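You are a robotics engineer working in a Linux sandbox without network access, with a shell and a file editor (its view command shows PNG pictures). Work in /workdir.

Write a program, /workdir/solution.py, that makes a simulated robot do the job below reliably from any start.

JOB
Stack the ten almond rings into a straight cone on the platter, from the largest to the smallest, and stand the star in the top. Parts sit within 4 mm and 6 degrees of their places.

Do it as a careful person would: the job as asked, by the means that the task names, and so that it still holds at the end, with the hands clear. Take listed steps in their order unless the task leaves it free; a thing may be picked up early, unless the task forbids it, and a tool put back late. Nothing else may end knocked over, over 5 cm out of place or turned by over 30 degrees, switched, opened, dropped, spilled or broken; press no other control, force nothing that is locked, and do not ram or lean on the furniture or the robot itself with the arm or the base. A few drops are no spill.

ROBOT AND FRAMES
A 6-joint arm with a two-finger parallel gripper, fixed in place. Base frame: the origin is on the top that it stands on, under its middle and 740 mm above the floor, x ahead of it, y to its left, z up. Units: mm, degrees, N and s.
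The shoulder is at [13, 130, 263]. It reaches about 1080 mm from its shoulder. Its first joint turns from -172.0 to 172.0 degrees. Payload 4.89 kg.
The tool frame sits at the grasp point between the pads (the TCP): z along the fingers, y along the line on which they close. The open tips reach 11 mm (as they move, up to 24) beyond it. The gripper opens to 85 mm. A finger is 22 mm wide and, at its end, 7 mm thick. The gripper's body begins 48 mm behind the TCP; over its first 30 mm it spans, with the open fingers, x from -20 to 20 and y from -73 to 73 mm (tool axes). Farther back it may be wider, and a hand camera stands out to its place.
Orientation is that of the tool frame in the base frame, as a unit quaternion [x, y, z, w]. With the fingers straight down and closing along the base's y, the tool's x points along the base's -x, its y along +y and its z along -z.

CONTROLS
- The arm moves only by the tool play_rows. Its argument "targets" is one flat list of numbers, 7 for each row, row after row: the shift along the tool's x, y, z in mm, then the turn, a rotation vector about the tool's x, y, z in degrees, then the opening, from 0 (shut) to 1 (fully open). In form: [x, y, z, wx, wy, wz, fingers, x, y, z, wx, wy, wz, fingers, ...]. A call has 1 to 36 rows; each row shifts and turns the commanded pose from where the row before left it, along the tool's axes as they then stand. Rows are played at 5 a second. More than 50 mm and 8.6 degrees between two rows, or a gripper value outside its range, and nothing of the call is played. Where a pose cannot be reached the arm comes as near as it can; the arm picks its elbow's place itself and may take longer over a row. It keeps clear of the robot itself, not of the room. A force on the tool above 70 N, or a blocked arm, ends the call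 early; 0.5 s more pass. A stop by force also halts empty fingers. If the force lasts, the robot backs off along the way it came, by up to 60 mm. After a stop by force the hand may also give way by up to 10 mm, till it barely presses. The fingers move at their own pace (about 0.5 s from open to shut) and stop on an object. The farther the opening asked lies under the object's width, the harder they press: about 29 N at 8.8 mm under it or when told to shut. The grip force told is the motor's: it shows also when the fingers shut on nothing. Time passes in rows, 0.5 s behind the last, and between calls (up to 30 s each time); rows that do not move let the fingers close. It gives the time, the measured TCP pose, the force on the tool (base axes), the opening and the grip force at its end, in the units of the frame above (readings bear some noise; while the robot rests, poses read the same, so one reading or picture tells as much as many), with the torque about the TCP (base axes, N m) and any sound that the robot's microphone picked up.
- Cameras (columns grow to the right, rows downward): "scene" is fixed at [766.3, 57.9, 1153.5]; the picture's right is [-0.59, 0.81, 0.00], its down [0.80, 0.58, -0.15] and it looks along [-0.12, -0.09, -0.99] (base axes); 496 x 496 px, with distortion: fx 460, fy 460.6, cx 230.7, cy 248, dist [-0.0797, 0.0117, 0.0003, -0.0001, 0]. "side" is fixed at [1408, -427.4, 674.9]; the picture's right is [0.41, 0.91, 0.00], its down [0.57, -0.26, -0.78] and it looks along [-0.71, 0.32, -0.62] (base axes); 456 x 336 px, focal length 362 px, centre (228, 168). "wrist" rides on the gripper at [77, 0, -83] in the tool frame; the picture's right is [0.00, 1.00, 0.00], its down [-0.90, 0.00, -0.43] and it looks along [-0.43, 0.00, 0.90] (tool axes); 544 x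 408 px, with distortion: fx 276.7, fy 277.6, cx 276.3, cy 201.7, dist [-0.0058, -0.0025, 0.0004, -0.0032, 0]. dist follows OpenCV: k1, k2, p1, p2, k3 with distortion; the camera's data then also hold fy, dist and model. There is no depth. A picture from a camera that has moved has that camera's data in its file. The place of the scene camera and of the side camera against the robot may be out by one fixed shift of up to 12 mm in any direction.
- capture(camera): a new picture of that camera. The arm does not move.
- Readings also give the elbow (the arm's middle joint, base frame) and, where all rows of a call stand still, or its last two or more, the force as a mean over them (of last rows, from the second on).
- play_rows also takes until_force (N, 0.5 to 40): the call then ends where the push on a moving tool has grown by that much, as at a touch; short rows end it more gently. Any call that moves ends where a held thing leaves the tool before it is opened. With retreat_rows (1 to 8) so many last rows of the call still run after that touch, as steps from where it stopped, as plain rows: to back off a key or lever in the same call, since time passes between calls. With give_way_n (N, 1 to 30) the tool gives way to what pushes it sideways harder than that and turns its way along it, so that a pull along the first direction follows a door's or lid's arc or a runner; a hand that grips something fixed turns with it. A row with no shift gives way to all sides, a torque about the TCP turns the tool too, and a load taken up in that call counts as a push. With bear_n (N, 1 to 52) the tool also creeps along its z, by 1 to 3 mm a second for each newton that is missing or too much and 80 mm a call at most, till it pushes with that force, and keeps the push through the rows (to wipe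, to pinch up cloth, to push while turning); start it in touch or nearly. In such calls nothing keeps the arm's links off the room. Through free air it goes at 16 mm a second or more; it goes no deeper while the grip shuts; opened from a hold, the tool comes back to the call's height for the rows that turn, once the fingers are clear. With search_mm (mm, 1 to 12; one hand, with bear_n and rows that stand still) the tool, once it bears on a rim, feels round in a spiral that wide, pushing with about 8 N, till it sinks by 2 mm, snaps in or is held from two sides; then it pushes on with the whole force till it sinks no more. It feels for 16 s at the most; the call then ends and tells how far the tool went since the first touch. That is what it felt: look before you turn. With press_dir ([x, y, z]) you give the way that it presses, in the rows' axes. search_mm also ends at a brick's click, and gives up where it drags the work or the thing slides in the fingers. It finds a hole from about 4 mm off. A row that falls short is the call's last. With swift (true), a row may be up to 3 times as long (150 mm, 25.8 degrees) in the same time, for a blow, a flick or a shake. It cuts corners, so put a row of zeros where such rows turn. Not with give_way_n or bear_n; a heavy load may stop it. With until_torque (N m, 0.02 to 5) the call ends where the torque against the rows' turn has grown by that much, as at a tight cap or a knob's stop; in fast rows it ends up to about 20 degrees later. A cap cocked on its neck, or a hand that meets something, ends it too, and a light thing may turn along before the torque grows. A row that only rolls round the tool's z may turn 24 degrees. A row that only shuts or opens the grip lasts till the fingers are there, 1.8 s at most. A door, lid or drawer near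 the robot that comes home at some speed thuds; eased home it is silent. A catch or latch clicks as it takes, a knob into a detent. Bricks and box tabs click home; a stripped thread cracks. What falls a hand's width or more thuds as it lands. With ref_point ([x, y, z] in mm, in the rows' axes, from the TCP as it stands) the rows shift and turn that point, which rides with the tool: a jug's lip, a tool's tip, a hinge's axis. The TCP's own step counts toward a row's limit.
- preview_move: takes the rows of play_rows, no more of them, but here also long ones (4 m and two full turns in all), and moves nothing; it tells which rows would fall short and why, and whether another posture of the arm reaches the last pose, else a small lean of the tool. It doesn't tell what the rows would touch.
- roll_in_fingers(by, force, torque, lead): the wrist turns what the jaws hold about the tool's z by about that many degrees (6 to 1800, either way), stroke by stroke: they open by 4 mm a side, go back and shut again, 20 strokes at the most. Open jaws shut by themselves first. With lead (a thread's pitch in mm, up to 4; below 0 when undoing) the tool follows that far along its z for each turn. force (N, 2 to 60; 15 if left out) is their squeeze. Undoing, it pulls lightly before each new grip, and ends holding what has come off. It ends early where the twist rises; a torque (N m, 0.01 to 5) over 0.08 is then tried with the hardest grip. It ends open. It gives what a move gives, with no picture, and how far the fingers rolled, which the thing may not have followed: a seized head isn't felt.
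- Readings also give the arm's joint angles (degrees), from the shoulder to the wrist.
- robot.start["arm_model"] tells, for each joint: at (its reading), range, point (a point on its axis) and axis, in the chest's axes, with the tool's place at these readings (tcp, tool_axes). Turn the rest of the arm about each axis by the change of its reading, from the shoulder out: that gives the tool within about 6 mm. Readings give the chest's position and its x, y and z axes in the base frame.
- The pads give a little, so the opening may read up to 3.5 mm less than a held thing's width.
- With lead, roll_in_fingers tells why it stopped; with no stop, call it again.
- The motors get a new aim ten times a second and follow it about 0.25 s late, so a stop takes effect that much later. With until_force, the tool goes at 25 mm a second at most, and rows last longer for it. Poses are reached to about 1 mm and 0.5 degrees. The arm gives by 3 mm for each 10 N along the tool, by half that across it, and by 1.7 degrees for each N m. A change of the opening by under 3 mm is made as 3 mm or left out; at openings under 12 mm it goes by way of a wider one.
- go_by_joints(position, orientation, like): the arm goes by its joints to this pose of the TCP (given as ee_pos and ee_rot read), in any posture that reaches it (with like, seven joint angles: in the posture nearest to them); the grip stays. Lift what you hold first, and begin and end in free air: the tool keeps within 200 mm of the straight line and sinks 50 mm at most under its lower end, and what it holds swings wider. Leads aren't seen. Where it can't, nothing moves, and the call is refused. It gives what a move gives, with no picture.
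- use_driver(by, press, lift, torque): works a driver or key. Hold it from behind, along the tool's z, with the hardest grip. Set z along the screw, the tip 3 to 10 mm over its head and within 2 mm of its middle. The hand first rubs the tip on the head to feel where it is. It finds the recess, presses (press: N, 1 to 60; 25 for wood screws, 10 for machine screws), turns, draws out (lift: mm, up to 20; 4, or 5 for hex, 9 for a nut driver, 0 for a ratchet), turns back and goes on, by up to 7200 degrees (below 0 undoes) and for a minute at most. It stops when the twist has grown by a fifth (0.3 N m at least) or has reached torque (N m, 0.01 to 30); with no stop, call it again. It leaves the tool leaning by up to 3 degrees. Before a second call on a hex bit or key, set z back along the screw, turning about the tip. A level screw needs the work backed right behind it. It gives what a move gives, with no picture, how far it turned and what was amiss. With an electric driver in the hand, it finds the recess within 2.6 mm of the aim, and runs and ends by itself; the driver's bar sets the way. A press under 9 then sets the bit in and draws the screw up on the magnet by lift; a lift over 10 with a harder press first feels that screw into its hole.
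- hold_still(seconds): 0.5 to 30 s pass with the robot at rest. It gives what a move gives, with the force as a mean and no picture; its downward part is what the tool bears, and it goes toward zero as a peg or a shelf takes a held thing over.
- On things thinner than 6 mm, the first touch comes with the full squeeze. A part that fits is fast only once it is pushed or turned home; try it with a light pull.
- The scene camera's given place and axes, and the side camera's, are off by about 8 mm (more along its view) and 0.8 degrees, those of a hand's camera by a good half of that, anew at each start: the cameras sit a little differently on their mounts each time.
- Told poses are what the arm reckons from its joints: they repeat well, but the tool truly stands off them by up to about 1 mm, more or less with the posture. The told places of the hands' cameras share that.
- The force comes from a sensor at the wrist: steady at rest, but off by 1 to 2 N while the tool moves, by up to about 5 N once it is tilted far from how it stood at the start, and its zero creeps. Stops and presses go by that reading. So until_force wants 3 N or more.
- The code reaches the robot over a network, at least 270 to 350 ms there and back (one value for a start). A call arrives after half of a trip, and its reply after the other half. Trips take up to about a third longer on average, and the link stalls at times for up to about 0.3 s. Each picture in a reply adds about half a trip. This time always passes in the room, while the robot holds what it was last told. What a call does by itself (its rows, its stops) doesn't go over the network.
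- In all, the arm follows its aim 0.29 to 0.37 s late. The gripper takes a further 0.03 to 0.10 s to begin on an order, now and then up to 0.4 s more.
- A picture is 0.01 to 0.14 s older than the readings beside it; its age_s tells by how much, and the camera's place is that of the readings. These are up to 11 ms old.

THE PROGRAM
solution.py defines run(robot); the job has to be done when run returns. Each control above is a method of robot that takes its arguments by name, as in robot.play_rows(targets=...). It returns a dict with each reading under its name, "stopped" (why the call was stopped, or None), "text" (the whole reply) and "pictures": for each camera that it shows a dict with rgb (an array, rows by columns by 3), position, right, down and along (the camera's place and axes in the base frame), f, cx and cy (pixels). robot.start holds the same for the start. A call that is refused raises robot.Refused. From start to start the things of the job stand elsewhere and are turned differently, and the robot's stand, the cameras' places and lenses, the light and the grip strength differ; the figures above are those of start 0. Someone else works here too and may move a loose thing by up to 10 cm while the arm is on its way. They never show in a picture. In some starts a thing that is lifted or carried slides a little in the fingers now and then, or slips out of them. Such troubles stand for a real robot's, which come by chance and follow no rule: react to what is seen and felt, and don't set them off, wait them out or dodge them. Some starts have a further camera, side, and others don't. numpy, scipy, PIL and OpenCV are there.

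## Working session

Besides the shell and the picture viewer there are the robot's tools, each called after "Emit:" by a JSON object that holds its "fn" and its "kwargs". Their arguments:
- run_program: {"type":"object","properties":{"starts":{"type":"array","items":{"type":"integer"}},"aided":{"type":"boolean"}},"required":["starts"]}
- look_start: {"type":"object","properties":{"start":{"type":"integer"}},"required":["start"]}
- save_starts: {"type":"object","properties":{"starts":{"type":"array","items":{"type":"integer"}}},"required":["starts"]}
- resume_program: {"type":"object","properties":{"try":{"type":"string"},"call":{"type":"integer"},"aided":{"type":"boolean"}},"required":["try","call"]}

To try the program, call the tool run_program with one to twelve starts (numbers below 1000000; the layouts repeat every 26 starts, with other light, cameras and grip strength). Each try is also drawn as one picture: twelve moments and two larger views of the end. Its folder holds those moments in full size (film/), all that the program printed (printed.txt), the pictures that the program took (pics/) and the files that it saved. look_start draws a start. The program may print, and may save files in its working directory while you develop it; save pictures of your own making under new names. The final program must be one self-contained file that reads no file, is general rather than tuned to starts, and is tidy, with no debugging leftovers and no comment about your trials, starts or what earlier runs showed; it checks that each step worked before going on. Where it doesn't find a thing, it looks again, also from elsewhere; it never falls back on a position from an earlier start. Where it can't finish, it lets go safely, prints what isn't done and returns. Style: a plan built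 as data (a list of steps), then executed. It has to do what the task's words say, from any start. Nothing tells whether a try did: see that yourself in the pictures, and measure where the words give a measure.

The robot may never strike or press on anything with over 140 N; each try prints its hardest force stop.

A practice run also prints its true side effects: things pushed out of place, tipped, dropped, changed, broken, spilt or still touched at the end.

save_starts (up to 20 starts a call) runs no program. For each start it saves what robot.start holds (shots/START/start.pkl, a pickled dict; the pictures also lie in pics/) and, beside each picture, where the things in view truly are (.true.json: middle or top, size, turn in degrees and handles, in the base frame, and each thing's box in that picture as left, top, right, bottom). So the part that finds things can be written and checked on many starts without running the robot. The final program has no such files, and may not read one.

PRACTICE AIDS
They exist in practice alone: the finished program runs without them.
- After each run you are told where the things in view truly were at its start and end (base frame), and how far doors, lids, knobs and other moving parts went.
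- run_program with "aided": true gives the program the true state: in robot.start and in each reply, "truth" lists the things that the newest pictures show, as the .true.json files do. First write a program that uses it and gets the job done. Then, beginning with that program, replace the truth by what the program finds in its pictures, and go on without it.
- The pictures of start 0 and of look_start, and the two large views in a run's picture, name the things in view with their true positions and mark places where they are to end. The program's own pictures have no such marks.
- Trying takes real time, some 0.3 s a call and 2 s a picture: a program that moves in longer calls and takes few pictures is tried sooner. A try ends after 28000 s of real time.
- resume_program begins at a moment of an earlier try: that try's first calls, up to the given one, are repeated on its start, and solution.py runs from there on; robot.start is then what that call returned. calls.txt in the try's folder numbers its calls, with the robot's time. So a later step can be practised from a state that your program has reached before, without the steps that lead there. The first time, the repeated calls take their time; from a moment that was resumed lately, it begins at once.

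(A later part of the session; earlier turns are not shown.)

```bash
cd /workdir/w && cat parts/30_room.py parts/40_arm.py
```

```text
# ---------------------------------------------------------------- what the arm can reach and must keep off

def string(a, b, count, radius):
    """Spheres (x, y, z, radius) in a row from a to b."""
    points = np.linspace(a, b, count, axis=-2)
    return np.concatenate([points, np.full(points.shape[:-1] + (1,), radius)], -1)


def hand_spheres(opening):
    """The fingers, the gripper's body and the camera as spheres in the tool's axes."""
    half, tip = opening / 2, tip_reach(opening)
    parts = [string([0, 0, -TOOL_LENGTH - 10], [0, 0, -100], 6, 44), string(CAMERA + [0, 0, -6], [45, 0, -105], 3, 31)]
    for side in (-1, 1):
        parts += [string([x, side * y, tip], [x, side * y, tip - 18], 4, 0)
                  for x in (-FINGER_WIDTH / 2, 0, FINGER_WIDTH / 2) for y in (half, half + 7.5)]
        parts += [string([0, side * (half + 8), tip - 30], [0, side * (half + 12), tip - 52], 3, 14),
                  string([0, side * (half + 12), tip - 62], [0, side * 36, -78], 3, 22)]
    return np.vstack(parts)


def part_spheres(part):
    """A ring (named by its diameter) or the topper as spheres in its own axes."""
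    if part == TOPPER:
        return np.array([[0, 0, PEG_RADIUS, PEG_RADIUS], [0, 0, COLLAR_RADIUS, COLLAR_RADIUS],
                         [0, 0, STAR_MIDDLE, STAR_RADIUS]])
    return np.insert((part - WALL) / 2 * ROUND[::5], 3, WALL / 2, axis=1)


def placed(spheres, pose):
    """The spheres moved to a pose, or to each of a stack of poses."""
    middles = pose.p[..., None, :] + spheres[:, :3] @ np.swapaxes(pose.R, -1, -2)
    return np.concatenate([middles, np.broadcast_to(spheres[:, 3:], middles.shape[:-1] + (1,))], -1)


def stacked_poses(poses):
    return Pose(np.array([pose.p for pose in poses]), np.array([pose.R for pose in poses]))


def arm_postures(poses):
    """For a stack of tool poses: the play left to the joints, the last joint's angle, and the arm as spheres."""
    def dot(a, b):
        return (a * b).sum(-1)

    def within(value, low, high):
        return np.minimum(value - low, high - value)

    along = poses.R[..., 2]
    wrist = poses.p - TOOL_LENGTH * along
    reach = wrist - SHOULDER
    radius = np.hypot(reach[:, 0], reach[:, 1])
    swivel = np.degrees(np.arctan2(reach[:, 1], reach[:, 0]) - np.arcsin(np.minimum(WRIST_OFFSET / radius, 1)))
    out, side = heading(swivel), heading(swivel + 90)
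    link = unit(np.cross(along, side) + 1e-9)
    knuckle = wrist - WRIST_LINK * link - WRIST_OFFSET * side
    ahead, above = dot(knuckle - SHOULDER, out), knuckle[:, 2] - SHOULDER[2]
    bend = np.arccos(np.clip((ahead ** 2 + above ** 2 - UPPER_ARM ** 2 - FOREARM ** 2) / (2 * UPPER_ARM * FOREARM), -1, 1))
    lean = np.arctan2(ahead, above) - np.arctan2(FOREARM * np.sin(bend), UPPER_ARM + FOREARM * np.cos(bend))
    elbow = SHOULDER + UPPER_ARM * (np.sin(lean)[:, None] * out + np.cos(lean)[:, None] * UP)
    lean, bend = np.degrees(lean), np.degrees(bend)
    flex = lean + bend - np.degrees(np.arctan2(-link[:, 2], dot(link, out)))
    roll = np.degrees(np.arctan2(dot(np.cross(poses.R[..., 0], link), along), -dot(link, poses.R[..., 0])))
    upper = np.concatenate([string(SHOULDER + 138 * side, elbow + 138 * side, 22, 50),
                            string(SHOULDER + 0 * side, SHOULDER + 138 * side, 3, 66),
                            string(SHOULDER + 0 * side, SHOULDER * [1, 1, 0] + 0 * side, 5, 72)], 1)
    lower = np.concatenate([string(elbow + 180 * side, elbow, 6, 60), string(elbow, knuckle, 16, 42),
                            string(knuckle - 15 * side, knuckle + 134 * side, 4, 46),
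                            string(wrist - (WRIST_LINK + 15) * link, wrist, 4, 46)], 1)
    angles = [within(swivel, SWIVELS[0], SWIVELS[-1]), lean - np.interp(swivel, SWIVELS, LEAST_LEANS),
              within(flex, -55, 260), within(np.degrees(np.arcsin(dot(along, side).clip(-1, 1))), -64, 64),
              within(roll, -168, 168)]
    play = np.min([4 * np.min(angles, 0), within(np.hypot(ahead, above), *SPANS), radius - WRIST_OFFSET - 15], 0)
    return play, roll, upper, lower


def box_distance(*outside):
    """Distance to a box, from how far a point is beyond its faces along each of its axes."""
    outside = np.array(outside)
    return np.linalg.norm(np.maximum(outside, 0), axis=0) + np.minimum(outside.max(0), 0)


def part_distance(part, points):
    """Distance to a ring or the topper from points given in its own axes."""
    x, y, z = np.moveaxis(points, -1, 0)
    radius = np.hypot(x, y)
    if part != TOPPER:
        return box_distance(abs(radius - (part - WALL) / 2) - WALL / 2, abs(z) - RING_HEIGHT / 2)
    off_star = abs(y) - STAR_THICKNESS / 2
    return np.min([box_distance(radius - PEG_RADIUS, np.maximum(-z, z - COLLAR_TOP)),
                   box_distance(radius - COLLAR_RADIUS, np.maximum(PEG_LENGTH - z, z - COLLAR_TOP)),
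                   box_distance(abs(x) - 0.6 * STAR_RADIUS, off_star, abs(z - STAR_MIDDLE) - STAR_RADIUS),
                   box_distance(abs(x) - STAR_RADIUS, off_star, abs(z - STAR_MIDDLE - 4) - 5)], 0)


def seat_height(part):
    """The height of a ring's middle, or of the topper's foot, in the finished cone."""
    if part == TOPPER:
        return PLATTER_FLOOR + RING_HEIGHT * len(DIAMETERS) - PEG_LENGTH
    return PLATTER_FLOOR + RING_HEIGHT * (DIAMETERS.index(part) + 0.5)


class Room:
    """Where the things were last seen, and the poses that the arm has failed to reach."""

    def __init__(self):
        self.table = self.platter = self.card = None
        self.parts = {}
        self.floor = CARD_HEIGHT
        self.barred = []

    def rack_distance(self, points):
        """Distance to the tall rack behind the table; till the table is known, to where it might stand."""
        if self.table:
            x, y, _ = np.moveaxis((points - self.table.p) @ self.table.R, -1, 0)
            return box_distance(np.maximum(RACK_SIDES[0] - x, x - RACK_SIDES[1]), RACK_FRONT - y)
        ahead, inside = points[..., 0] - BASE_PLATE[0], FREE_BESIDE - abs(points[..., 1])
        return np.maximum(inside, (inside + ahead) / np.sqrt(2))

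    def distance(self, points):
        """Distance from each point to the nearest thing."""
        found = [self.rack_distance(points)]
        if self.platter:
            radius = np.linalg.norm((points - self.platter.p)[..., :2], axis=-1)
            found.append(box_distance(abs(radius - PLATTER_RADIUS + 4.5) - 4.5, points[..., 2] - PLATTER_RIM))
        if self.card:
            x, y, z = np.moveaxis((points - self.card.p) @ self.card.R, -1, 0)
            slope = np.array([CARD_TOP - CARD_FRONT, CARD_HEIGHT])
            length, (run, rise) = np.linalg.norm(slope), unit(slope)
            up_card, off_card = (y - CARD_FRONT) * run + z * rise, (y - CARD_FRONT) * rise - z * run
            found.append(box_distance(abs(x) - CARD_WIDTH / 2, up_card - length, abs(off_card - 1) - 2))
        found += [part_distance(part, (points - pose.p) @ pose.R) for part, pose in self.parts.items()]
        return np.min(found, 0)

    def clearances(self, poses, spheres, floor):
        """For a stack of tool poses: the room round the hand's spheres, the room round the arm, and the arm's play.

        The play is below zero where the joints or the robot's own body do not allow the pose.
        """
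        def room_round(balls, lowest):
            return (np.minimum(self.distance(balls[..., :3]), balls[..., 2] - lowest) - balls[..., 3]).min(1)

        play, _, upper, lower = arm_postures(poses)
        hand = placed(spheres, poses)
        bulk = hand[:, spheres[:, 3] > 0, None]
        own = np.linalg.norm(bulk[..., :3] - upper[:, None, :, :3], axis=-1) - bulk[..., 3] - upper[:, None, :, 3]
        plate = box_distance(*np.moveaxis(abs(hand[..., :3]) - BASE_PLATE, -1, 0)) - hand[..., 3]
        barred = [np.linalg.norm(poses.p - pose.p, axis=1) + 70 * np.linalg.norm(poses.R - pose.R, axis=(1, 2)) - 35
                  for pose in self.barred]
        play = np.min([play, own.min((1, 2)) - OWN_MARGIN, plate.min(1), *barred], 0)
        return np.array([room_round(hand, floor), room_round(np.concatenate([upper[:, :22], lower], 1), 0), play])

# ---------------------------------------------------------------- moving

def between(a, b, step, turn_step=7.5):
    """Evenly spaced poses from a (left out) to b."""
    spin = Rotation.from_matrix(b.R @ a.R.T).as_rotvec(degrees=True)
    count = int(np.ceil(max(np.linalg.norm(b.p - a.p) / step, np.linalg.norm(spin) / turn_step, 1e-6)))
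    return [Pose(a.p + (b.p - a.p) * k / count, turn(spin, k / count) @ a.R) for k in range(1, count + 1)]


def sweep(a, b, step, curved, long_way):
    """Poses from a to b, straight or round the first joint, turning about the vertical either way round."""
    quaternion = Rotation.from_matrix(b.R @ a.R.T).as_quat()
    twist = (np.degrees(2 * np.arctan2(quaternion[2], quaternion[3])) + 180) % 360 - 180
    twist -= 360 * np.copysign(long_way, twist)
    rest = Rotation.from_matrix(turn(UP, -twist) @ b.R @ a.R.T).as_rotvec(degrees=True)
    arc = bearing(b.p - SHOULDER) - bearing(a.p - SHOULDER) if curved else 0.0
    start, end = a.p - SHOULDER, turn(UP, -arc) @ (b.p - SHOULDER)
    length = np.hypot(np.linalg.norm(end - start), np.radians(arc) * max(apart(a.p, SHOULDER), apart(b.p, SHOULDER)))
    count = int(np.ceil(max(length / step, np.hypot(twist, np.linalg.norm(rest)) / 7.5, 1e-6)))
    return [Pose(SHOULDER + turn(UP, arc * t) @ (start + (end - start) * t), turn(UP, twist * t) @ turn(rest, t) @ a.R)
            for t in np.arange(1, count + 1) / count]


def routes(start, goal, step):
    """Ways from start to goal, the lowest and shortest first, and last those drawn in to an easy reach."""
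    def drawn_in(pose, most, height):
        radius = apart(pose.p, SHOULDER)
        place = pose.p + (pose.p - SHOULDER) / radius * np.clip(600 - radius, -most, most)
        return Pose(at_height(place, height or pose.p[2]), pose.R)

    lowest = max(start.p[2], goal.p[2])
    heights = [None, lowest] + [z for z in (130, 200, 280, 370, 460) if z > lowest + 20]
    for most, height in itertools.product((0, 150), heights):
        a, b = drawn_in(start, most, height), drawn_in(goal, most, height)
        for long_way, curved in itertools.product((False, True), repeat=2):
            yield between(start, a, step) + sweep(a, b, step, curved, long_way) + between(b, goal, step)


class Arm:
    """The robot's arm, gripper and hand camera."""

    def __init__(self, robot, room):
        self.robot, self.room = robot, room
        self.reading = robot.start
        self.asked = min(float(robot.start["opening"]), FULL_OPENING)
        self.load = np.zeros((0, 4))
        self.mount = np.zeros(6)

    @property
    def pose(self):
        return Pose(np.array(self.reading["ee_pos"], float), Rotation.from_quat(self.reading["ee_rot"]).as_matrix())

    def picture(self):
        view = View(self.robot.capture(camera="wrist")["pictures"]["wrist"])
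        view.correct(self.mount)
        view.mask_hand(self.pose, self.reading["opening"])
        return view

    def play(self, poses, **options):
        """Follow the poses, one a row; tell why the robot stopped early, if it did."""
        for first in range(0, len(poses), 36):
            rows, last = [], self.pose
            for pose in poses[first:first + 36]:
                change = compose(inverse(last), pose)
                rows += [*change.p, *Rotation.from_matrix(change.R).as_rotvec(degrees=True), self.asked / FULL_OPENING]
                last = pose
            self.reading = self.robot.play_rows(targets=[float(value) for value in rows], **options)
            stopped = self.reading["stopped"]
            if not stopped and np.linalg.norm(self.pose.p - last.p) > 10:
                stopped = "the arm was blocked short of its goal"
            if stopped:
                if "blocked" in stopped:
                    self.room.barred += [self.pose, poses[-1]]
                return stopped
        return None

    def follow(self, poses):
        stopped = self.play(poses)
        if stopped:
            raise Trouble(stopped)

    def slide(self, goal, step=20.0):
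        """A short straight move."""
        self.follow(between(self.pose, goal, step))

    def creep(self, goal):
        """Creep to the goal or onto what is in the way; tell how far short of the goal that is."""
        way, touch = unit(goal.p - self.pose.p), np.inf
        for _ in range(4):
            stopped = self.play(between(self.pose, goal, 2.0), until_force=3.0)
            dbg("low", self.pose.p - goal.p, self.reading["force"], stopped and stopped[-40:])  # DBG
            if not stopped:
                return 0.0
            if "force" not in stopped:
                raise Trouble(stopped)
            short = (goal.p - self.pose.p) @ way
            if short < 5 or touch - short < 1.5:
                break
            touch = short
            self.slide(shifted(self.pose, -4 * way))
        return short

    def open_to(self, width):
        """Move the fingers, and wait till they are there or on something."""
        self.asked = float(np.clip(width, 0, FULL_OPENING))
        for _ in range(3):
            self.play([self.pose])
            left = self.reading["opening"] - self.asked
            if left > -5 and (left < 5 or self.reading["grasp_force"] > 5):
                break

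    def room_at(self, poses):
        """By how much the hand, the arm and its joints keep their margins for free travel at each pose."""
        spheres = np.vstack([hand_spheres(self.asked), self.load])
        return self.room.clearances(stacked_poses(poses), spheres, self.room.floor) - [[TRAVEL_MARGIN], [ARM_MARGIN], [0]]

    def route_to(self, goal):
        """A free way to the goal, or None.  Where an end of it is tight, the way may be as tight near that end."""
        for route in routes(self.pose, goal, 32.0 if len(self.load) else 45.0):
            poses = [self.pose] + route
            stack, room = stacked_poses(poses), self.room_at(poses)
            least = np.zeros_like(room)
            for end in (0, -1):
                near = np.linalg.norm(stack.p - stack.p[end], axis=1) < np.array([[70], [250], [250]])
                least = np.minimum(least, np.where(near, room[:, [end]] - 0.5, 0))
            if (room >= least).all() and abs(np.diff(arm_postures(stack)[1])).max() < 60:
                return route
        return None

    def travel(self, goals, tight=False):
        """Go to the first of the goals that a free way leads to, and tell which it is."""
        room = self.room_at(goals)
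        for index in np.flatnonzero(room[-1] >= 0 if tight else room.min(0) >= ELBOW_ROOM)[:8]:
            route = self.route_to(goals[index])
            if route:
                self.follow(route)
                return index
        raise NoWay("no free way for the arm")

    def look(self, target, distance, slant, yaw=None, unlike=()):
        """Take a picture of the target from about this distance, slant off the vertical, and direction."""
        if yaw is None:
            yaw = bearing(self.pose.R[:, 1]) - 90
        options = sorted(itertools.product(range(-180, 180, 20), range(-15, min(46, 76 - slant), 15), (0, 50, 100)),
                         key=lambda o: abs(o[0]) + 4 * abs(o[1]) + 1.5 * o[2])
        sight = turn([0, 1, 0], -SIGHT_SLANT) @ UP
        goals = []
        for more_yaw, more_slant, farther in options:
            axes = hand_axes(yaw + more_yaw, SIGHT_SLANT - slant - more_slant)
            if all(angle_between(axes @ sight, target - view.pose.p) > 22 for view in unlike):
                goals.append(Pose(target - axes @ (CAMERA + (distance + farther) * sight), axes))
        self.travel(goals)
        return self.picture()

    def look_round(self, target, distance, slant, turns):
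        """Views of the target from several directions, starting on the side that the wrist is turned to."""
        way = 1 if arm_postures(stacked_poses([self.pose]))[1][0] > 0 else -1
        views = []
        for by in turns:
            with suppress(NoWay):
                views.append(self.look(target, distance, slant, bearing(target - SHOULDER) + way * by, views))
        if len(views) < 2:
            raise NoWay("the arm cannot look at it from two sides")
        return views
```

```bash
cd /workdir/w && cat parts/50_grasp.py; cat harness.py
```

```text
# ---------------------------------------------------------------- ways to hold the parts

Grasp = namedtuple("Grasp", "hand width opening cost")


def pads_on(spot, axes, width, inset, behind):
    """The hand's pose that puts the pads on a spot, inset from their lower side and behind their tips."""
    on_pad = [-np.sign(axes[2, 0]) * (FINGER_WIDTH / 2 - inset), 0, tip_reach(width) - behind]
    return Pose(spot - axes @ on_pad, axes)


def pads_down_to(spot, axes, width, depth):
    """As pads_on, with the fingers' lowest corner at this depth below the spot."""
    sine, cosine = abs(axes[2, 0]), abs(axes[2, 2])
    inset = min(FINGER_WIDTH / 2, depth / max(2 * sine, 1e-6))
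    return pads_on(spot, axes, width, inset, (depth - inset * sine) / cosine)


def ring_grasps(diameter, leans):
    """Holds on a ring's wall, or across a small ring, in the ring's axes; leaning ones reach farther."""
    sides = [-1, 1] * (diameter >= 72) + [0] * (diameter <= 72)
    grasps = []
    for yaw, lean, way, side in itertools.product(range(0, 360, 15), leans, (-1, 1), sides):
        axes = hand_axes(yaw, way * lean)
        width = WALL if side else diameter
        hand = pads_down_to(side * (diameter - WALL) / 2 * axes[:, 1], axes, width, 4.2)
        if lean or way > 0:
            grasps.append(Grasp(hand, width, width + 12, 0.25 * lean + abs(side) * (2 + 15 * lean / diameter)))
    return grasps


def topper_grasp(hand, radius, cost):
    """A list of this hold on the topper's collar or peg, empty if the shut fingers would meet the rest of it."""
    fingers = placed(hand_spheres(2 * radius + 3), hand)
    free = (part_distance(TOPPER, fingers[:, :3]) - fingers[:, 3]).min() > 1
    return [Grasp(hand, 2 * radius, 2 * radius + 20, cost)] * int(free)


def collar_grasps(pose):
    """Holds on the collar from the star's side, which leave the peg free to go into the cone."""
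    grasps = []
    for yaw, lean in itertools.product(range(0, 360, 10), range(-80, 81, 10)):
        axes = hand_axes(yaw, lean)
        cost = (lean ** 2 + angle_between(pose.R @ axes[:, 2], -UP) ** 2) / 200 + 2 * abs(axes[0, 1]) * (abs(lean) < 30)
        hand = pads_on(COLLAR_MIDDLE * UP, axes, 2 * COLLAR_RADIUS, max(6.5, 11 - abs(lean) / 5), 3.5 + abs(lean) / 50)
        grasps += topper_grasp(hand, COLLAR_RADIUS, cost)
    return grasps


def fetching_grasps(pose):
    """Holds from above on a lying topper's collar or peg, good for moving it but not for seating it."""
    grasps = []
    spots = ((COLLAR_MIDDLE, COLLAR_RADIUS, 0), (PEG_LENGTH / 3, PEG_RADIUS, 5), (1.0, PEG_RADIUS, 9))
    pads = ((5, 4.0, 0), (9, 2.5, 2), (12, 2.2, 3))
    for (height, radius, cost), (inset, behind, more), yaw, lean in itertools.product(
            spots, pads, (-5, 0, 5, 175, 180, 185), range(-60, 61, 3)):
        axes = hand_axes(bearing(pose.R[:, 2]) + yaw, lean)
        hand = compose(inverse(pose), pads_on(pose.p + height * pose.R[:, 2], axes, 2 * radius, inset, behind))
        grasps += topper_grasp(hand, radius, cost + more + abs(lean) / 10 + 2 * bool(yaw % 180))
    return grasps


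def way_out(part, pose):
    """The direction from which the hand comes to a part, and in which it lifts it."""
    return UP if part == TOPPER else unit(UP + pose.R[:, 2])


def hover_height(part):
    return 72.0 if part == TOPPER else 48.0


def centred(in_hand, part, grasp):
    """A part's pose in the tool's axes once the closing fingers have drawn it to their middle."""
    planned = inverse(grasp.hand)
    if part == TOPPER:
        spot = COLLAR_MIDDLE * UP
        axes = swing(in_hand.R[:, 2], in_hand.R[:, 2] * [1, 0, 1] + planned.R[:, 2] * [0, 1, 0]) @ in_hand.R
        collar = (in_hand.p + in_hand.R @ spot) * [1, 0, 1] + (planned.p + planned.R @ spot) * [0, 1, 0]
        return Pose(collar - axes @ spot, axes)
    offset = planned.p[1] - 110 / part * np.sign(planned.p[1]) * (grasp.width == WALL)
    return Pose(np.array([in_hand.p[0], offset, in_hand.p[2]]), in_hand.R)


def fit_in_hand(view, part, grasp, hand, expected):
    """The pose of a held part, which may have slid between the pads or swung about them."""
    closing = hand.R[:, 1]
    across = unit(np.cross(closing, expected.R[:, 2]))
    pads = Pose(hand.p + 0.8 * tip_reach(grasp.width) * hand.R[:, 2],
                np.column_stack([across, closing, np.cross(across, closing)]))
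    swings = [(0, 10), (0, -10), (0, 20), (0, -20)]
    if part == TOPPER:
        outline, slack = topper_outline, (3, 0.3, 3, 0.5, 6, 6)
    elif grasp.width == part:
        outline, slack = squashed(ring_outline(part), hand, 0.04), (4, 1, 4, 1, 4, 0)
    else:
        outline, slack = squashed(ring_outline(part), hand, 0.058), (4, 1, 2, 6, 4, 0)
        droop = -np.sign((expected.p - pads.p) @ closing) * np.sign(pads.R[2, 2])
        swings = [(droop * angle, 0) for angle in (7, 14, 21, 30)] + swings[:2]
    fits = []
    for about_across, about_closing in [(0, 0)] + swings:
        guess = nudged(expected, np.array([0, 0, 0, about_across, about_closing, 0.0]), pads)
        fits.append(fit_outline([view], outline, guess, slack, (6, 4, 2.5, 2), pads))
    return max(fits, key=lambda fit: fit.support + 0.04 * (fit is fits[0]))

import pickle as _pickle, traceback as _tb, time as _time
LOG = {'calls': [], 'dbg': []}
def _fmt(a):
    if isinstance(a, Fit): return '<%s s%.2f v%.2f>' % (_fmt(a.pose), a.support, a.seen)
    if isinstance(a, Pose): return '%s t%.1f' % (_fmt(a.p), angle_between(a.R[:, 2], UP))
    if isinstance(a, (np.ndarray, list)) and len(a) and not isinstance(a[0], str) and 'topper' not in list(map(str, a)): return '[' + ' '.join('%.1f' % x if abs(x) >= 1 else '%.2f' % x for x in a) + ']'
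    return str(a)
def dbg(*a):
    LOG['dbg'].append((len(LOG['calls']), ' '.join(_fmt(x) for x in a), [tuple(x) if isinstance(x, Pose) else (tuple(x.pose) if isinstance(x, Fit) and x.pose else None) for x in a]))
_print = print
def print(*a):
    dbg('PRINT', *a); _print(len(LOG['calls']), *a)
class _Spy:
    def __init__(s, robot): s._r = robot; s.start = robot.start; s.Refused = robot.Refused
    def __getattr__(s, name):
        def call(**k):
            r = getattr(s._r, name)(**k)
            LOG['calls'].append((name, k, {x: y for x, y in r.items() if x != 'pictures'}))
            return r
        return call
_run = run
def run(robot):
    LOG['start'] = {x: y for x, y in robot.start.items() if x != 'pictures'}
    try:
        (globals().get('dev_run') or _run)(_Spy(robot))
    except Exception:
        print(_tb.format_exc()[-900:])
    finally:
        _pickle.dump(LOG, open('log.pkl', 'wb'))
        open('dbg.txt', 'w').write('\n'.join('%d %s' % d[:2] for d in LOG['dbg']) + '\n')
```

```bash
cd /workdir/w && sed -n 1,330p parts/60_job.py
```

```text
# ---------------------------------------------------------------- knowing the table

class Survey:
    """Finds the things on the table with the hand camera and keeps the room's map true."""

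    def __init__(self, arm):
        self.arm, self.room = arm, arm.room
        self.stacked = []
        self.homes = {}
        self.crust = 0.5
        self.leeway = {ring: ASTRAY + GROOVE_DOUBT * (ring == DIAMETERS[-1]) for ring in DIAMETERS}

    def find_platter(self):
        places = [self.room.platter.p] if self.room.platter else []
        places += [SHOULDER * [1, 1, 0] + reach * heading(way) for reach, way in TABLE_PLACES]
        for (distance, slant), place in itertools.product(((600, 10), (480, 30)), places):
            with suppress(NoWay):
                platter = find_platter(self.arm.look(place, distance, slant, bearing(place - SHOULDER)), place, 450)
                if platter:
                    self.move_platter(platter)
                    return
        raise Trouble("the platter is not to be seen")

    def calibrate(self, sights, outline):
        """Find the hand camera's mounting error from views of the platter: (direction, distance, slant)."""
        platter = self.room.platter
        views = [self.arm.look(platter.p, distance, slant, bearing(platter.p - SHOULDER) + yaw)
                 for yaw, distance, slant in sights]
        mount, platter, misfits = calibrate(views, platter, outline)
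        dbg("cal", mount, platter.p, misfits)  # DBG
        dbg("mount", Pose(mount, np.eye(3)), platter)  # DBG
        if misfits.max() > 0.6:
            self.find_platter()
            raise Trouble("the views of the platter disagree")
        self.arm.mount, self.room.platter = mount, platter
        return views

    def find_card(self):
        for sights in CARD_SIGHTS:
            views = self.calibrate(sights, rim_outline)
            self.room.card = find_card(views, self.room.platter)
            if self.room.card:
                self.room.table = find_table(views, self.room.platter, self.room.card)
                self.room.floor = 32.0
                return
        raise Trouble("the card is not to be seen")

    def search_places(self):
        """Places round the platter to look at, first those to either side as seen from the card."""
        along = bearing(self.room.card.R[:, 0])
        return [self.room.platter.p + reach * heading(along + way) for reach, way in SEARCH_PLACES]

    def scan(self, place, distance):
        """Look at a place and note the loose parts round it."""
        view = self.arm.look(at_height(place, 0), distance, 10, bearing(place - SHOULDER))
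        self.note_rings(view, place, SCAN_REACH)
        for red, _ in topper_blobs(view)[::-1]:
            collar = view.on_plane(red, COLLAR_RADIUS)[0]
            if TOPPER not in self.stacked and apart(collar, place) < SCAN_REACH:
                self.room.parts[TOPPER] = Pose(at_height(collar, 0), np.eye(3))
        return view

    def note_rings(self, view, place, reach):
        loose = [diameter for diameter in DIAMETERS if diameter not in self.stacked]
        rings = flat_rings(view, place, reach, loose) if loose else {}
        for diameter, pose in reversed(rings.items()):
            for other in set(same_ring(diameter, pose, self.room.parts)) - set(self.stacked):
                del self.room.parts[other]
            self.room.parts[diameter] = pose
            self.homes.setdefault(diameter, pose.p)
            wall = view.project(pose.p + (diameter - WALL) / 2 * ROUND)
            self.crust = np.median(view.sample(view.crust, wall[view.sees(wall)]))

    def map_table(self):
        for place in self.search_places()[:2]:
            self.scan(place, 480.0)
        dbg("map", list(self.room.parts))  # DBG

    def hints(self, view, place, diameter):
        """Places where a view shows something like this ring, too faintly to tell, and nothing known lies."""
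        known = [pose.p for part, pose in self.room.parts.items() if part != TOPPER and abs(part - diameter) < 2 * WALL]
        found = ring_candidates(view, place, SCAN_REACH, {diameter, max(diameter - 10, DIAMETERS[-1])}, RING_REST, 0.4)
        return [spot for _, _, spot in found
                if apart(spot, self.room.platter.p) > PLATTER_RADIUS and all(apart(spot, p) > 25 for p in known)
                and self.room.distance(np.linspace(view.pose.p, spot, 80)[:-5]).min() > 4]

    def whereabouts(self, part):
        """Places where a part may be: where it last was, wherever a search shows it, and on the cone."""
        places = self.search_places()
        if part in self.room.parts:
            places.insert(0, self.room.parts[part].p)
            yield places[0]
        for place in places:
            self.room.parts.pop(part, None)
            with suppress(NoWay):
                view = self.scan(place, 400.0)
                if part in self.room.parts:
                    yield self.room.parts[part].p
                elif part != TOPPER:
                    yield from self.hints(view, place, part)[:1]
        yield at_height(self.room.platter.p, seat_height(part))

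    def measure(self, part, thorough=False):
        """Find a loose part's pose; give the close views in which its whole outline shows."""
        for place in self.whereabouts(part):
            with suppress(NoWay):
                pose, views = self.sight_topper(place) if part == TOPPER else self.sight_ring(part, place, thorough)
                dbg("meas", part, pose)  # DBG
                if pose:
                    self.room.parts[part] = pose
                    return views
        raise Trouble("it is not to be found")

    def sight_topper(self, place):
        """The topper's pose, or None if it is not near this place, and the views taken."""
        views = self.arm.look_round(place + 22 * UP, 175, 30, (-70, 0, 70))
        fit = fit_topper(views, place + COLLAR_RADIUS * UP)
        dbg("star", fit)  # DBG
        return fit.pose if fit.support > 0.45 and fit.seen > 0.5 else None, views

    def sight_ring(self, diameter, place, thorough):
        """The same for a ring.  One view does if it lies flat; in doubt it is looked at from all round."""
        if apart(place, self.room.platter.p) < 50:
            with suppress(Trouble):
                if np.linalg.norm(self.check_ring(diameter)) < 8:
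                    return self.room.parts[diameter], []
        views = [self.arm.look(place, 250, 15)]
        self.note_rings(views[0], place, 160.0)
        guess = self.room.parts.get(diameter, Pose(place, np.eye(3)))
        fit = fit_outline(views, ring_outline(diameter), guess, RING_SLACK, (6, 4, 2.5))
        dbg("flatring", fit)  # DBG
        if not thorough and fit.support > 0.6 and fit.seen > 0.5 and abs(fit.pose.p[2] - RING_REST) < 5:
            return fit.pose, views
        views += self.arm.look_round(guess.p + 15 * UP, 280, 55, (-135, -45, 45, 135))
        self.room.parts.pop(diameter, None)
        askew = fit_askew_ring(views, diameter, guess.p, self.room, self.crust)
        fit = fit_outline(views, ring_outline(diameter), askew.pose, (4, 4, 4, 6, 6, 0), (4, 2.5))
        dbg("askew", askew, fit)  # DBG
        if askew.seen > 0.8 and fit.support > 0.6:
            return fit.pose, views[:1]
        return askew.pose if askew.support > 0.66 and askew.seen > 0.1 else None, []

    def track_platter(self, view):
        """Update the place of the platter, and of the cone on it; tell whether the view shows it."""
        fit = fit_outline([view], band_outline, self.room.platter, SHIFT_SLACK, (8, 4, 3))
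        dbg("plat", fit)  # DBG
        if fit.support < 0.5 or fit.support * fit.seen < 0.18:
            return False
        self.move_platter(fit.pose)
        return True

    def move_platter(self, pose):
        for part in self.stacked:
            self.room.parts[part] = shifted(self.room.parts[part], pose.p - self.room.platter.p)
        self.room.platter = pose

    def look_at_cone(self):
        """A view down the cone's axis, wherever the platter now stands."""
        for _ in range(3):
            before = self.room.platter.p
            view = self.arm.look(before, 277 + RING_HEIGHT * len(self.stacked) / 2, 0)
            if not self.track_platter(view):
                self.find_platter()
            elif apart(before, self.room.platter.p) < 5:
                return view
        raise Trouble("the platter could not be measured")

    def seat(self, part):
        """Where the part belongs: a ring over the platter's middle, the topper over the top ring's."""
        below = self.room.parts[DIAMETERS[-1]] if part == TOPPER else self.room.platter
        return at_height(below.p, seat_height(part))

    def check_ring(self, diameter):
        """Look at the top ring's hole; tell how far it is off the platter's middle."""
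        view = self.look_at_cone()
        guess = Pose(self.seat(diameter), np.eye(3))
        fit = fit_outline([view], hole_outline(diameter), guess, SHIFT_SLACK, (8, 4, 2.5), tolerance=1.9)
        dbg("check", fit, round(apart(fit.pose.p, guess.p), 1))  # DBG
        if fit.support < 0.6:
            raise Trouble("the ring is not on the cone")
        axes = self.room.parts.get(diameter, guess).R
        self.room.parts[diameter] = Pose(fit.pose.p, swing(axes[:, 2], UP) @ axes)
        return fit.pose.p - guess.p

    def rings_astray(self):
        """The stacked rings whose grooves, seen from the sides and then once more, are off the platter's middle.

        A groove tells less exactly than a hole, so the shortest one, and that of a ring set anew, has more leeway.
        """
        views, astray = [], [part for part in self.stacked if part != TOPPER]
        for turns in ((-115, 0, 115), (-140, -60, 60)):
            if astray:
                middle = self.room.platter.p + RING_HEIGHT * len(self.stacked) / 2 * UP
                views += self.arm.look_round(middle, 260, 65, turns)
                band = fit_outline(views, band_outline, self.room.platter, (10, 10, 2, 0, 0, 0), (8, 4, 3))
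                if band.support < 0.4:
                    self.look_at_cone()
                    raise Trouble("the platter is not where it was")
                fits = {ring: fit_outline(views, groove_outline(ring), Pose(self.seat(ring), np.eye(3)),
                                          (8, 8, 1.5, 0, 0, 0), (5, 4, 3, 2)) for ring in astray}
                dbg("cone", band, *fits.values())  # DBG
                astray = [ring for ring, fit in fits.items()
                          if fit.support > 0.5 and apart(fit.pose.p, band.pose.p) > self.leeway[ring]]
        for ring in astray:
            self.leeway[ring] += GROOVE_DOUBT
        return astray


# ---------------------------------------------------------------- taking and placing

Held = namedtuple("Held", "part pose grasp origin")


class Job:
    """The steps that move things."""

    def __init__(self, robot):
        self.room = Room()
        self.arm = Arm(robot, self.room)
        self.survey = Survey(self.arm)
        self.stacked = self.survey.stacked
        self.held = None
        self.in_doubt = False
        self.blocked, self.slipped = [], []

    def rise(self):
        pose = self.arm.pose
        self.arm.slide(Pose(at_height(pose.p, max(pose.p[2], CARD_HEIGHT + 135)), pose.R), 45.0)

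    def staging(self, part, origin):
        """The shift from a part's seat to where it waits: beside the cone, on the side that it comes from."""
        way = unit((origin.p - self.room.platter.p) * [1, 1, 0])
        return 48 * UP + (PLATTER_RADIUS + (COLLAR_RADIUS if part == TOPPER else part / 2)) * way

    def placings(self, held):
        """The hand's poses that seat a part held so; first those turned least, with the cone not behind the part."""
        hands = [compose(Pose(self.survey.seat(held.part), turn(UP, yaw)), inverse(held.pose)) for yaw in range(0, 360, 15)]
        aside = self.staging(held.part, held.origin)
        hand, arm, play = self.room.clearances(stacked_poses(hands), hand_spheres(held.grasp.opening), 0.0)
        free = ((hand > (-5 if held.part == TOPPER else -1.5)) & (arm > ARM_MARGIN) & (play > ELBOW_ROOM)
                & (self.arm.room_at([shifted(hand, aside) for hand in hands]).min(0) > ELBOW_ROOM))
        roll = arm_postures(stacked_poses([self.arm.pose] + hands))[1]
        behind = np.maximum(np.cross(stacked_poses(hands).R[..., 1], unit(aside * [1, 1, 0]))[:, 2], 0.2)
        return [hands[k] for k in np.argsort(abs(roll[1:] - roll[0]) + 0.5 * abs(roll[1:]) + 400 * behind) if free[k]]

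    def ranked(self, grasps, part, pose):
        """The holds on a part at this pose that the arm reaches with room for the fingers, the best first."""
        hands = stacked_poses([compose(pose, grasp.hand) for grasp in grasps])
        costs = np.array([grasp.cost for grasp in grasps])
        for opening in {grasp.opening for grasp in grasps}:
            which = np.array([grasp.opening == opening for grasp in grasps])
            rooms = [self.room.clearances(Pose(hands.p[which] + lift * way_out(part, pose), hands.R[which]),
                                          hand_spheres(opening), 0.0) for lift in (0, 8, 20, hover_height(part))]
            hand, arm, play = np.min(rooms, 0)
            tightness = (np.interp(hand, (0, 5), (10, 0)) + np.interp(arm, (0, ARM_MARGIN, 70), (41, 2, 0))
                         + np.interp(play, (0, 8), (4, 0)))
            costs[which] += np.where((hand > 1) & (arm > 1) & (play > 0), tightness, np.inf)
        roll = arm_postures(hands)[1]
        costs += 0.015 * abs(roll - arm_postures(stacked_poses([self.arm.pose]))[1]) + 0.01 * abs(roll)
        if part != TOPPER:
            outward = (hands.p - pose.p) * [1, 1, 0] / ((part - WALL) / 2)
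            costs += 10 * np.clip(outward @ self.room.card.R[:, 1] + 0.2, 0, 1)
        for failed in self.blocked:
            alike = (np.linalg.norm(hands.p - failed.p, axis=1) < 35) & (abs(hands.R[..., 1] @ failed.R[:, 1]) > 0.85)
            costs += 15 * alike
        return [grasps[k] for k in np.argsort(costs) if np.isfinite(costs[k])]

    def seating_grasps(self, part, pose):
        """The best few holds with which a part at this pose can be both taken and seated."""
        if apart(pose.p, self.room.platter.p) < PLATTER_RADIUS or part != TOPPER and tilt_of(pose) > 2 * LEVEL:
            return []
        grasps = self.ranked(collar_grasps(pose) if part == TOPPER else ring_grasps(part, SEATING_LEANS), part, pose)
        return list(itertools.islice((g for g in grasps if self.placings(Held(part, inverse(g.hand), g, pose))), 6))

    def pick(self, part, grasps, views):
        """Grip the part and lift it; the views that measured it are checked from just above it."""
        arm, pose = self.arm, self.room.parts[part]
        if not grasps:
            raise Trouble("there is no way to grip it")
        way, height = way_out(part, pose), hover_height(part)
        grasps = [grasp for grasp in grasps if grasp.opening == grasps[0].opening]
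        arm.open_to(grasps[0].opening)
        grasp = grasps[arm.travel([shifted(compose(pose, g.hand), height * way) for g in grasps], tight=True)]
        if views:
            view = arm.picture()
            outline, slack = (topper_outline, TOPPER_SLACK) if part == TOPPER else (ring_outline(part), RING_SLACK)
            fit = fit_outline(views + [view], outline, pose, slack, (4, 2.5, 2))
            here = fit_outline([view], outline, fit.pose, np.full(6, 0.01), (3,))
            dbg("hover", here, fit)  # DBG
            if here.support < 0.3:
                raise Trouble("it has been moved")
            pose = self.room.parts[part] = fit.pose
        hand = compose(pose, grasp.hand)
        if part != TOPPER:
            hand = Pose(hand.p, arm.pose.R)
        dbg("grasp", hand.p, round(angle_between(hand.R[:, 2], -UP)), grasp.width)  # DBG
        arm.slide(shifted(hand, (height - 12) * way))
        if arm.creep(hand) > 2.0:
            self.blocked.append(hand)
            raise Trouble("a finger came down on something")
        self.grip(part, grasp)
        self.held = Held(part, centred(compose(inverse(arm.pose), pose), part, grasp), grasp, pose)
        del self.room.parts[part]
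        arm.load = placed(part_spheres(part), self.held.pose)
        arm.slide(shifted(arm.pose, 55 * way), 12.0)

    def grip(self, part, grasp):
        """Close the fingers, a little tighter or looser each time, till the squeeze is firm but gentle."""
        wanted = SQUEEZE + FIRMER * (part in self.slipped)
        pinch, stiffness = (4.5, 2.5) if grasp.width == part else (2.3, 4.5)
        pinch += (wanted - SQUEEZE) / stiffness
        for attempt in range(6):
            self.arm.open_to(grasp.width - pinch)
            force = self.arm.reading["grasp_force"]
            dbg("grip", round(pinch, 1), self.arm.reading["opening"], force)  # DBG
            if abs(force - wanted) < SQUEEZE_SPAN or part == TOPPER and force > wanted:
                return
            self.arm.open_to(grasp.opening)
            if force < 1 and attempt > 1:
                break
            pinch += np.clip((wanted - force) / stiffness, -2.0, 9.0 / stiffness) * 0.75 ** attempt
        raise Trouble("the fingers found nothing")

    def check_hold(self):
        """Take note if the held part has slid in the fingers; lay a ring down if it hangs from them."""
        part, hand = self.held.part, self.arm.pose
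        if self.arm.reading["grasp_force"] < 2:
            raise Trouble("it is no longer in the fingers")
        expected = compose(hand, self.held.pose)
```

```bash
cd /workdir/w && sed -n '331,$p' parts/60_job.py
```

```text
        fit = fit_in_hand(self.arm.picture(), part, self.held.grasp, hand, expected)
        dbg("inhand", expected, fit)  # DBG
        sure = fit.support > 0.5
        if sure and np.linalg.norm((fit.pose.p - expected.p) * [1, 1, 0.6]) > 2.2:
            self.held = self.held._replace(pose=compose(inverse(hand), fit.pose))
        if part != TOPPER and (tilt_of(fit.pose) > LEVEL or not sure) and self.slipped.count(part) < 2:
            self.slipped.append(part)
            self.set_aside()
            raise Trouble("it has swung in the fingers")

    def seating(self):
        """The hand's poses that seat the held part; without any, the part is laid down."""
        hands = self.placings(self.held)
        if not hands:
            self.set_aside()
            raise Trouble("it cannot be seated as it is held")
        return hands

    def place(self, allowance):
        """Set the held part on the cone, aiming off by the allowance, which is given in the hand's axes."""
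        arm, part = self.arm, self.held.part
        sunk = PEG_LENGTH if part == TOPPER else 0.0
        hands = self.seating()
        hand = hands[arm.travel([shifted(hand, self.staging(part, self.held.origin)) for hand in hands])]
        self.check_hold()
        axes = swing(hand.R @ self.held.pose.R[:, 2], UP) @ hand.R @ self.held.pose.R

        def seated():
            return compose(Pose(self.survey.seat(part) + hand.R @ allowance * [1, 1, 0], axes), inverse(self.held.pose))

        arm.travel([raised(seated(), sunk + 28)], tight=True)
        if not self.survey.track_platter(arm.picture()):
            self.survey.look_at_cone()
            arm.travel([raised(seated(), sunk + 28)], tight=True)
        arm.slide(raised(seated(), max(8, sunk + 4)), 8.0)
        short = arm.creep(raised(seated(), -2.5)) - 2.5
        dbg("down", round(short, 1), arm.reading["force"], compose(arm.pose, self.held.pose))  # DBG
        if part == TOPPER and short > 8.5:
            arm.slide(raised(arm.pose, 40))
            self.set_aside()
            raise Trouble("the peg has not gone in")
        self.release()

    def release(self):
        arm = self.arm
        self.room.parts[self.held.part] = compose(arm.pose, self.held.pose)
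        opening, self.held, arm.load = self.held.grasp.opening, None, np.zeros((0, 4))
        arm.open_to(opening)
        arm.slide(raised(arm.pose, 75), 15.0)

    def resting_places(self):
        """Poses on the sheets, where rings were, in which the held part can be laid down and taken again."""
        part, in_hand, grasp, origin = self.held
        axes = origin.R if part == TOPPER else swing(origin.R[:, 2], UP) @ origin.R
        spheres = placed(part_spheres(part), Pose(np.zeros(3), axes))
        height = SHEET_TOP - (spheres[:, 2] - spheres[:, 3]).min() if part == TOPPER else RING_REST
        homes = [spot for _, spot in sorted(self.survey.homes.items(), reverse=True)]
        for spot, yaw in itertools.product(homes, (0, 60, -60, 120, -120, 180)):
            there = Pose(at_height(spot, height), turn(UP, yaw) @ axes)
            hand = compose(there, inverse(in_hand))
            load = np.vstack([hand_spheres(grasp.opening), self.arm.load])
            room = self.room.clearances(stacked_poses([hand, raised(hand, 60)]), load, -10.0)
            if (room.min(1) > [5, ARM_MARGIN, 3]).all() and self.seating_grasps(part, there):
                yield there

    def set_aside(self):
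        """Lay the held part down on a free place, or else where it was taken from."""
        there = next(self.resting_places(), self.held.origin)
        hand = compose(there, inverse(self.held.pose))
        dbg("aside", there, hand)  # DBG
        self.arm.travel([raised(hand, 60)], tight=True)
        self.arm.slide(raised(hand, 25))
        self.arm.creep(raised(hand, -8))
        self.release()

    def move_aside(self, part, views):
        """Take a part with any hold, and lay it down on a free place."""
        pose = self.room.parts[part]
        grasps = collar_grasps(pose) + fetching_grasps(pose) if part == TOPPER else ring_grasps(part, MOVING_LEANS)
        self.pick(part, self.ranked(grasps, part, pose), views)
        self.set_aside()

    def take(self, part):
        """Pick a part up with a hold that can seat it; one that lies awkwardly is first moved aside."""
        if self.held:
            self.set_aside()
        for _ in range(4):
            views = self.survey.measure(part, self.in_doubt)
            grasps = self.seating_grasps(part, self.room.parts[part])
            if not grasps:
                self.move_aside(part, views)
            if self.in_doubt:
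                self.check_cone()
            elif grasps:
                self.pick(part, grasps, views)
                return
        raise Trouble("there is no good way to take it")

    def stack(self, diameter):
        """Put a ring on the cone, and set it again with the same hold till it lies in the middle."""
        self.take(diameter)
        _, _, grasp, origin = self.held
        allowance = np.zeros(3)
        for again in range(4):
            if again:
                self.pick(diameter, [grasp], [])
                self.held = self.held._replace(origin=origin)
            self.place(allowance)
            axes = self.arm.pose.R
            miss = self.survey.check_ring(diameter)
            if np.linalg.norm(miss) < SEATED:
                self.stacked.append(diameter)
                return
            allowance -= miss @ axes * [0.5, 0.8, 0.5]
        raise Trouble("it will not stay in the middle")

    def crown(self, part):
        """Stand the topper in the top ring, and see that it is upright and all the way in."""
        self.take(part)
        self.place(np.zeros(3))
        pose, _ = self.survey.sight_topper(self.survey.seat(part))
        dbg("crown", Pose(self.survey.seat(part), np.eye(3)), pose)  # DBG
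        if not pose:
            raise Trouble("the star is not on the cone")
        self.room.parts[part] = pose
        collar = at_height(self.room.platter.p, seat_height(part) + COLLAR_TOP)
        if np.linalg.norm(pose.p + COLLAR_TOP * pose.R[:, 2] - collar) > ASTRAY or tilt_of(pose) > LEVEL:
            raise Trouble("the star is not straight in the top")
        self.stacked.append(part)

    def check_cone(self):
        """See that no ring has been pushed off its place; if one has, take the cone down as far as that."""
        astray = self.survey.rings_astray()
        if self.in_doubt and self.stacked and self.stacked[-1] != TOPPER:
            top = self.stacked.pop()
            if np.linalg.norm(self.survey.check_ring(top)) > ASTRAY:
                astray.append(top)
            self.stacked.append(top)
        if not astray:
            self.in_doubt = False
            return
        while astray[0] in self.stacked:
            part = self.stacked.pop()
            if part != TOPPER:
                self.survey.check_ring(part)
            self.move_aside(part, [])
        raise Trouble(f"the {astray[0]} mm ring had left its place")

    def recover(self):
        """After a trouble: note where a lost part fell, and lift the hand clear."""
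        arm = self.arm
        self.in_doubt = bool(self.survey.homes)
        if self.held and arm.reading["grasp_force"] < 2:
            part, fallen = self.held.part, compose(arm.pose, self.held.pose)
            dbg("lost", part, fallen)  # DBG
            self.slipped.append(part)
            self.room.parts[part] = Pose(at_height(fallen.p, RING_REST), np.eye(3))
            self.held, arm.load = None, np.zeros((0, 4))
        with suppress(Trouble):
            arm.slide(raised(arm.pose, max(25, 110 - arm.pose.p[2])), 15.0)

    def retire(self):
        """Lay down whatever is still held, and take the hand well clear."""
        if self.held:
            self.set_aside()
        if self.room.card:
            self.arm.look(self.room.platter.p, 480, 0)


# ---------------------------------------------------------------- the plan

Step = namedtuple("Step", "text action arguments part", defaults=((), None))


def make_plan(job):
    plan = [
        Step("lift the hand above the table", job.rise),
        Step("find the platter", job.survey.find_platter),
        Step("find the card and the table", job.survey.find_card),
        Step("calibrate the hand camera", job.survey.calibrate, (CLOSE_SIGHTS, band_outline)),
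        Step("find the loose parts", job.survey.map_table),
    ]
    for part in DIAMETERS + [TOPPER]:
        if part == TOPPER:
            plan.append(Step("stand the star in the top", job.crown, (part,), part))
        else:
            plan.append(Step(f"stack the {part} mm ring", job.stack, (part,), part))
        if part in CONE_CHECKS:
            plan.append(Step("check that the cone is straight", job.check_cone))
    return plan + [Step("take the hand clear", job.retire)]


def run(robot):
    job = Job(robot)
    plan = make_plan(job)
    number, failures = 0, [0] * len(plan)
    while number < len(plan) and failures[number] < ATTEMPTS:
        step = plan[number]
        try:
            step.action(*step.arguments)
            number += 1
        except (Trouble, robot.Refused) as trouble:
            print(f"{step.text}: {trouble}")
            failures[number] += 1
            job.recover()
            number = min([number] + [k for k, other in enumerate(plan) if other.part and other.part not in job.stacked])
    if number == len(plan):
        print("The cone is stacked and the star stands in its top.")
        return
    with suppress(Trouble, robot.Refused):
        job.retire()
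    print("Not done: " + "; ".join(step.text for step in plan[number:]))
```

```bash
cd /workdir && ls runs/030_start114; tail -32 runs/030_start114/dbg.txt; cat w/ana2.py | head -80
```

```text
calls.txt
dbg.txt
film
film.png
log.pkl
pics
printed.txt
solution.py
236 plat <[570.4 -31.8 0.42] t0.0 s1.00 v1.00>
236 check <[570.7 -32.2 118.5] t0.0 s1.00 v1.00> 0.5
238 flatring <[314.7 204.8 10.9] t0.3 s0.90 v1.00>
238 meas 52 [314.7 204.8 10.9] t0.3
241 hover <[314.7 204.6 11.4] t0.2 s0.84 v1.00> <[314.7 204.6 11.4] t0.2 s0.86 v1.00>
241 grasp [316.1 204.9 28.5] 5 52
243 low [0.32 0.10 -0.62] [0.20 -0.30 0.60] None
244 grip 4.5 50.2 6.7
246 grip 7.0 48.8 14.0
249 inhand [480.7 51.2 180.1] t0.3 <[480.1 50.5 180.6] t0.6 s0.90 v0.83>
251 plat <[570.3 -31.8 0.42] t0.0 s0.79 v0.87>
253 low [0.38 0.24 3.1] [0.50 -0.70 1.1] row's line, as far along as the tool got
253 down 0.6 [0.50 -0.70 1.1] [570.8 -31.5 132.1] t0.3
257 plat <[570.7 -31.8 0.42] t0.0 s1.00 v1.00>
257 check <[570.9 -31.6 131.5] t0.0 s1.00 v1.00> 0.3
263 cone <[570.4 -31.8 0.13] t0.0 s0.70 v1.00> <[570.4 -32.1 16.1] t0.0 s0.56 v1.00> <[570.5 -32.2 27.7] t0.0 s0.75 v1.00> <[570.1 -32.7 40.3] t0.0 s0.82 v1.00> <[569.8 -32.2 53.5] t0.0 s0.85 v1.00> <[570.2 -32.1 66.6] t0.0 s0.86 v1.00> <[570.4 -31.3 79.5] t0.0 s0.93 v1.00> <[570.7 -31.2 92.6] t0.0 s0.95 v1.00> <[570.0 -32.3 105.5] t0.0 s0.99 v1.00> <[569.9 -32.0 118.5] t0.0 s1.00 v1.00> <[569.8 -31.6 131.5] t0.0 s1.00 v1.00>
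269 star <[376.2 418.2 22.6] t108.3 s0.89 v1.00>
269 meas topper [376.2 418.2 22.6] t108.3
272 hover <[376.2 418.3 22.3] t108.2 s0.82 v1.00> <[376.2 418.3 22.3] t108.2 s0.87 v1.00>
272 grasp [354.4 441.9 26.1] 48 34.0
274 low [0.52 1.5 -1.5] [0.90 -2.0 3.3] None
275 grip 2.3 33.7 18.3
278 inhand [526.2 71.6 175.5] t0.2 <[525.2 67.1 177.1] t9.1 s0.66 v0.67>
280 plat <[570.7 -31.8 0.42] t0.0 s0.00 v0.00>
282 plat <[570.2 -32.0 0.42] t0.0 s0.90 v0.98>
285 low [0.34 -0.34 5.8] [0.00 -1.1 0.30] row's line, as far along as the tool got
287 low [0.24 -0.54 5.5] [0.30 -1.0 1.3] row's line, as far along as the tool got
287 down 3.0 [0.30 -1.0 1.3] [570.8 -32.3 129.0] t0.4
295 star <[571.3 -28.9 126.0] t0.3 s0.93 v1.00>
295 crown [570.4 -31.8 126.0] t0.0 [571.3 -28.9 126.0] t0.3
301 cone <[570.5 -31.9 0.02] t0.0 s0.69 v1.00> <[570.5 -32.2 16.1] t0.0 s0.53 v1.00> <[571.0 -32.2 27.6] t0.0 s0.72 v1.00> <[570.6 -32.5 40.4] t0.0 s0.78 v1.00> <[570.1 -32.4 53.4] t0.0 s0.81 v1.00> <[570.5 -32.3 66.6] t0.0 s0.86 v1.00> <[570.7 -31.5 79.5] t0.0 s0.91 v1.00> <[571.1 -31.5 92.5] t0.0 s0.95 v1.00> <[570.3 -32.4 105.5] t0.0 s0.97 v1.00> <[570.5 -32.4 118.5] t0.0 s1.00 v1.00> <[570.7 -29.0 131.4] t0.0 s1.00 v1.00>
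303 PRINT The cone is stacked and the star stands in its top.
exec(open('/workdir/w/ana.py').read().split('def moves')[0])
def partof(r,n):
    m=[x for x in r.dbg('meas') if x[0]<=n][-1][1].split()[1]; return m if m=='topper' else int(m)
def tr(r,n,p): return r.true(n,'star') if p=='topper' else r.true(n,'alm',p)
def sup(s): return s.split(' s')[-1].split()[0]
def inhand(r):
    out=[]
    for d in r.dbg('inhand'):
        p=partof(r,d[0]); t=tr(r,d[0],p); E=Pose(*d[2][1]); F=Pose(*d[2][2]); c=lambda P:P.p+33*P.R[:,2]*(p=='topper')
        e,f=t['centre']-c(E),t['centre']-c(F); g=[x for x in r.dbg('grasp') if x[0]<d[0]][-1][1].split()
        out.append('%s%s%s e%.0f f%.0f t%d/%.0f s%s'%(str(p)[:3],'w' if g[-1]=='15.0' else 'a',g[-2],np.linalg.norm(e),np.linalg.norm(f),t['tilt'],tilt_of(F),sup(d[1])[1:]))
    return out
def cones(r):
    for d in r.dbg('cone'):
        band=d[2][1][0]; pl=np.array(r.true(d[0],'red')['centre']); ss=re.findall(r' s(\d\.\d\d)',d[1])
        es=[((P[0]-band)-(np.array(r.true(d[0],'alm',D)['centre'])-pl))[:2] for D,P in zip(DIAMETERS,d[2][2:])]
        print('   cone',d[0],'band s'+ss[0],'min s'+min(ss[1:]),'err',' '.join('%.1f'%np.linalg.norm(e) for e in es),'maxoff %.1f'%max(apart(P[0],band) for P in d[2][2:]))
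import re
if __name__=='__main__':
  for d in sorted(sum([glob.glob('/workdir/runs/%s_start*'%a) for a in sys.argv[2:]],[])):
    r=Run(d); print(d[-12:])
    if 'i' in sys.argv[1]: print('  ',' | '.join(inhand(r)))
    if 'c' in sys.argv[1]: 
        r.dbg0=r.dbg; L=r.dbg('cone'); L=[x for k,x in enumerate(L) if k==0 or len(x[2])>len(L[k-1][2]) or k==len(L)-1]; r.dbg=lambda k:L if k=='cone' else r.dbg0(k); cones(r)
    if 'k' in sys.argv[1]: print('   miss',' '.join(x[1].split()[-1] for x in r.dbg('check')),'| hover',' '.join(x[1].split(' s')[1][1:4] for x in r.dbg('hover')),'| plat',min(x[1].split(' s')[1] for x in r.dbg('plat')))
    if 's' in sys.argv[1]:
        for x in r.dbg('crown'): t=r.true(x[0],'star'); F=Pose(*x[2][2]); print('   ',x[1],'true',t['centre'],t['tilt'],'fit',F.p+33*F.R[:,2],[y[1].split()[1] for y in r.dbg('down')][-1])
```

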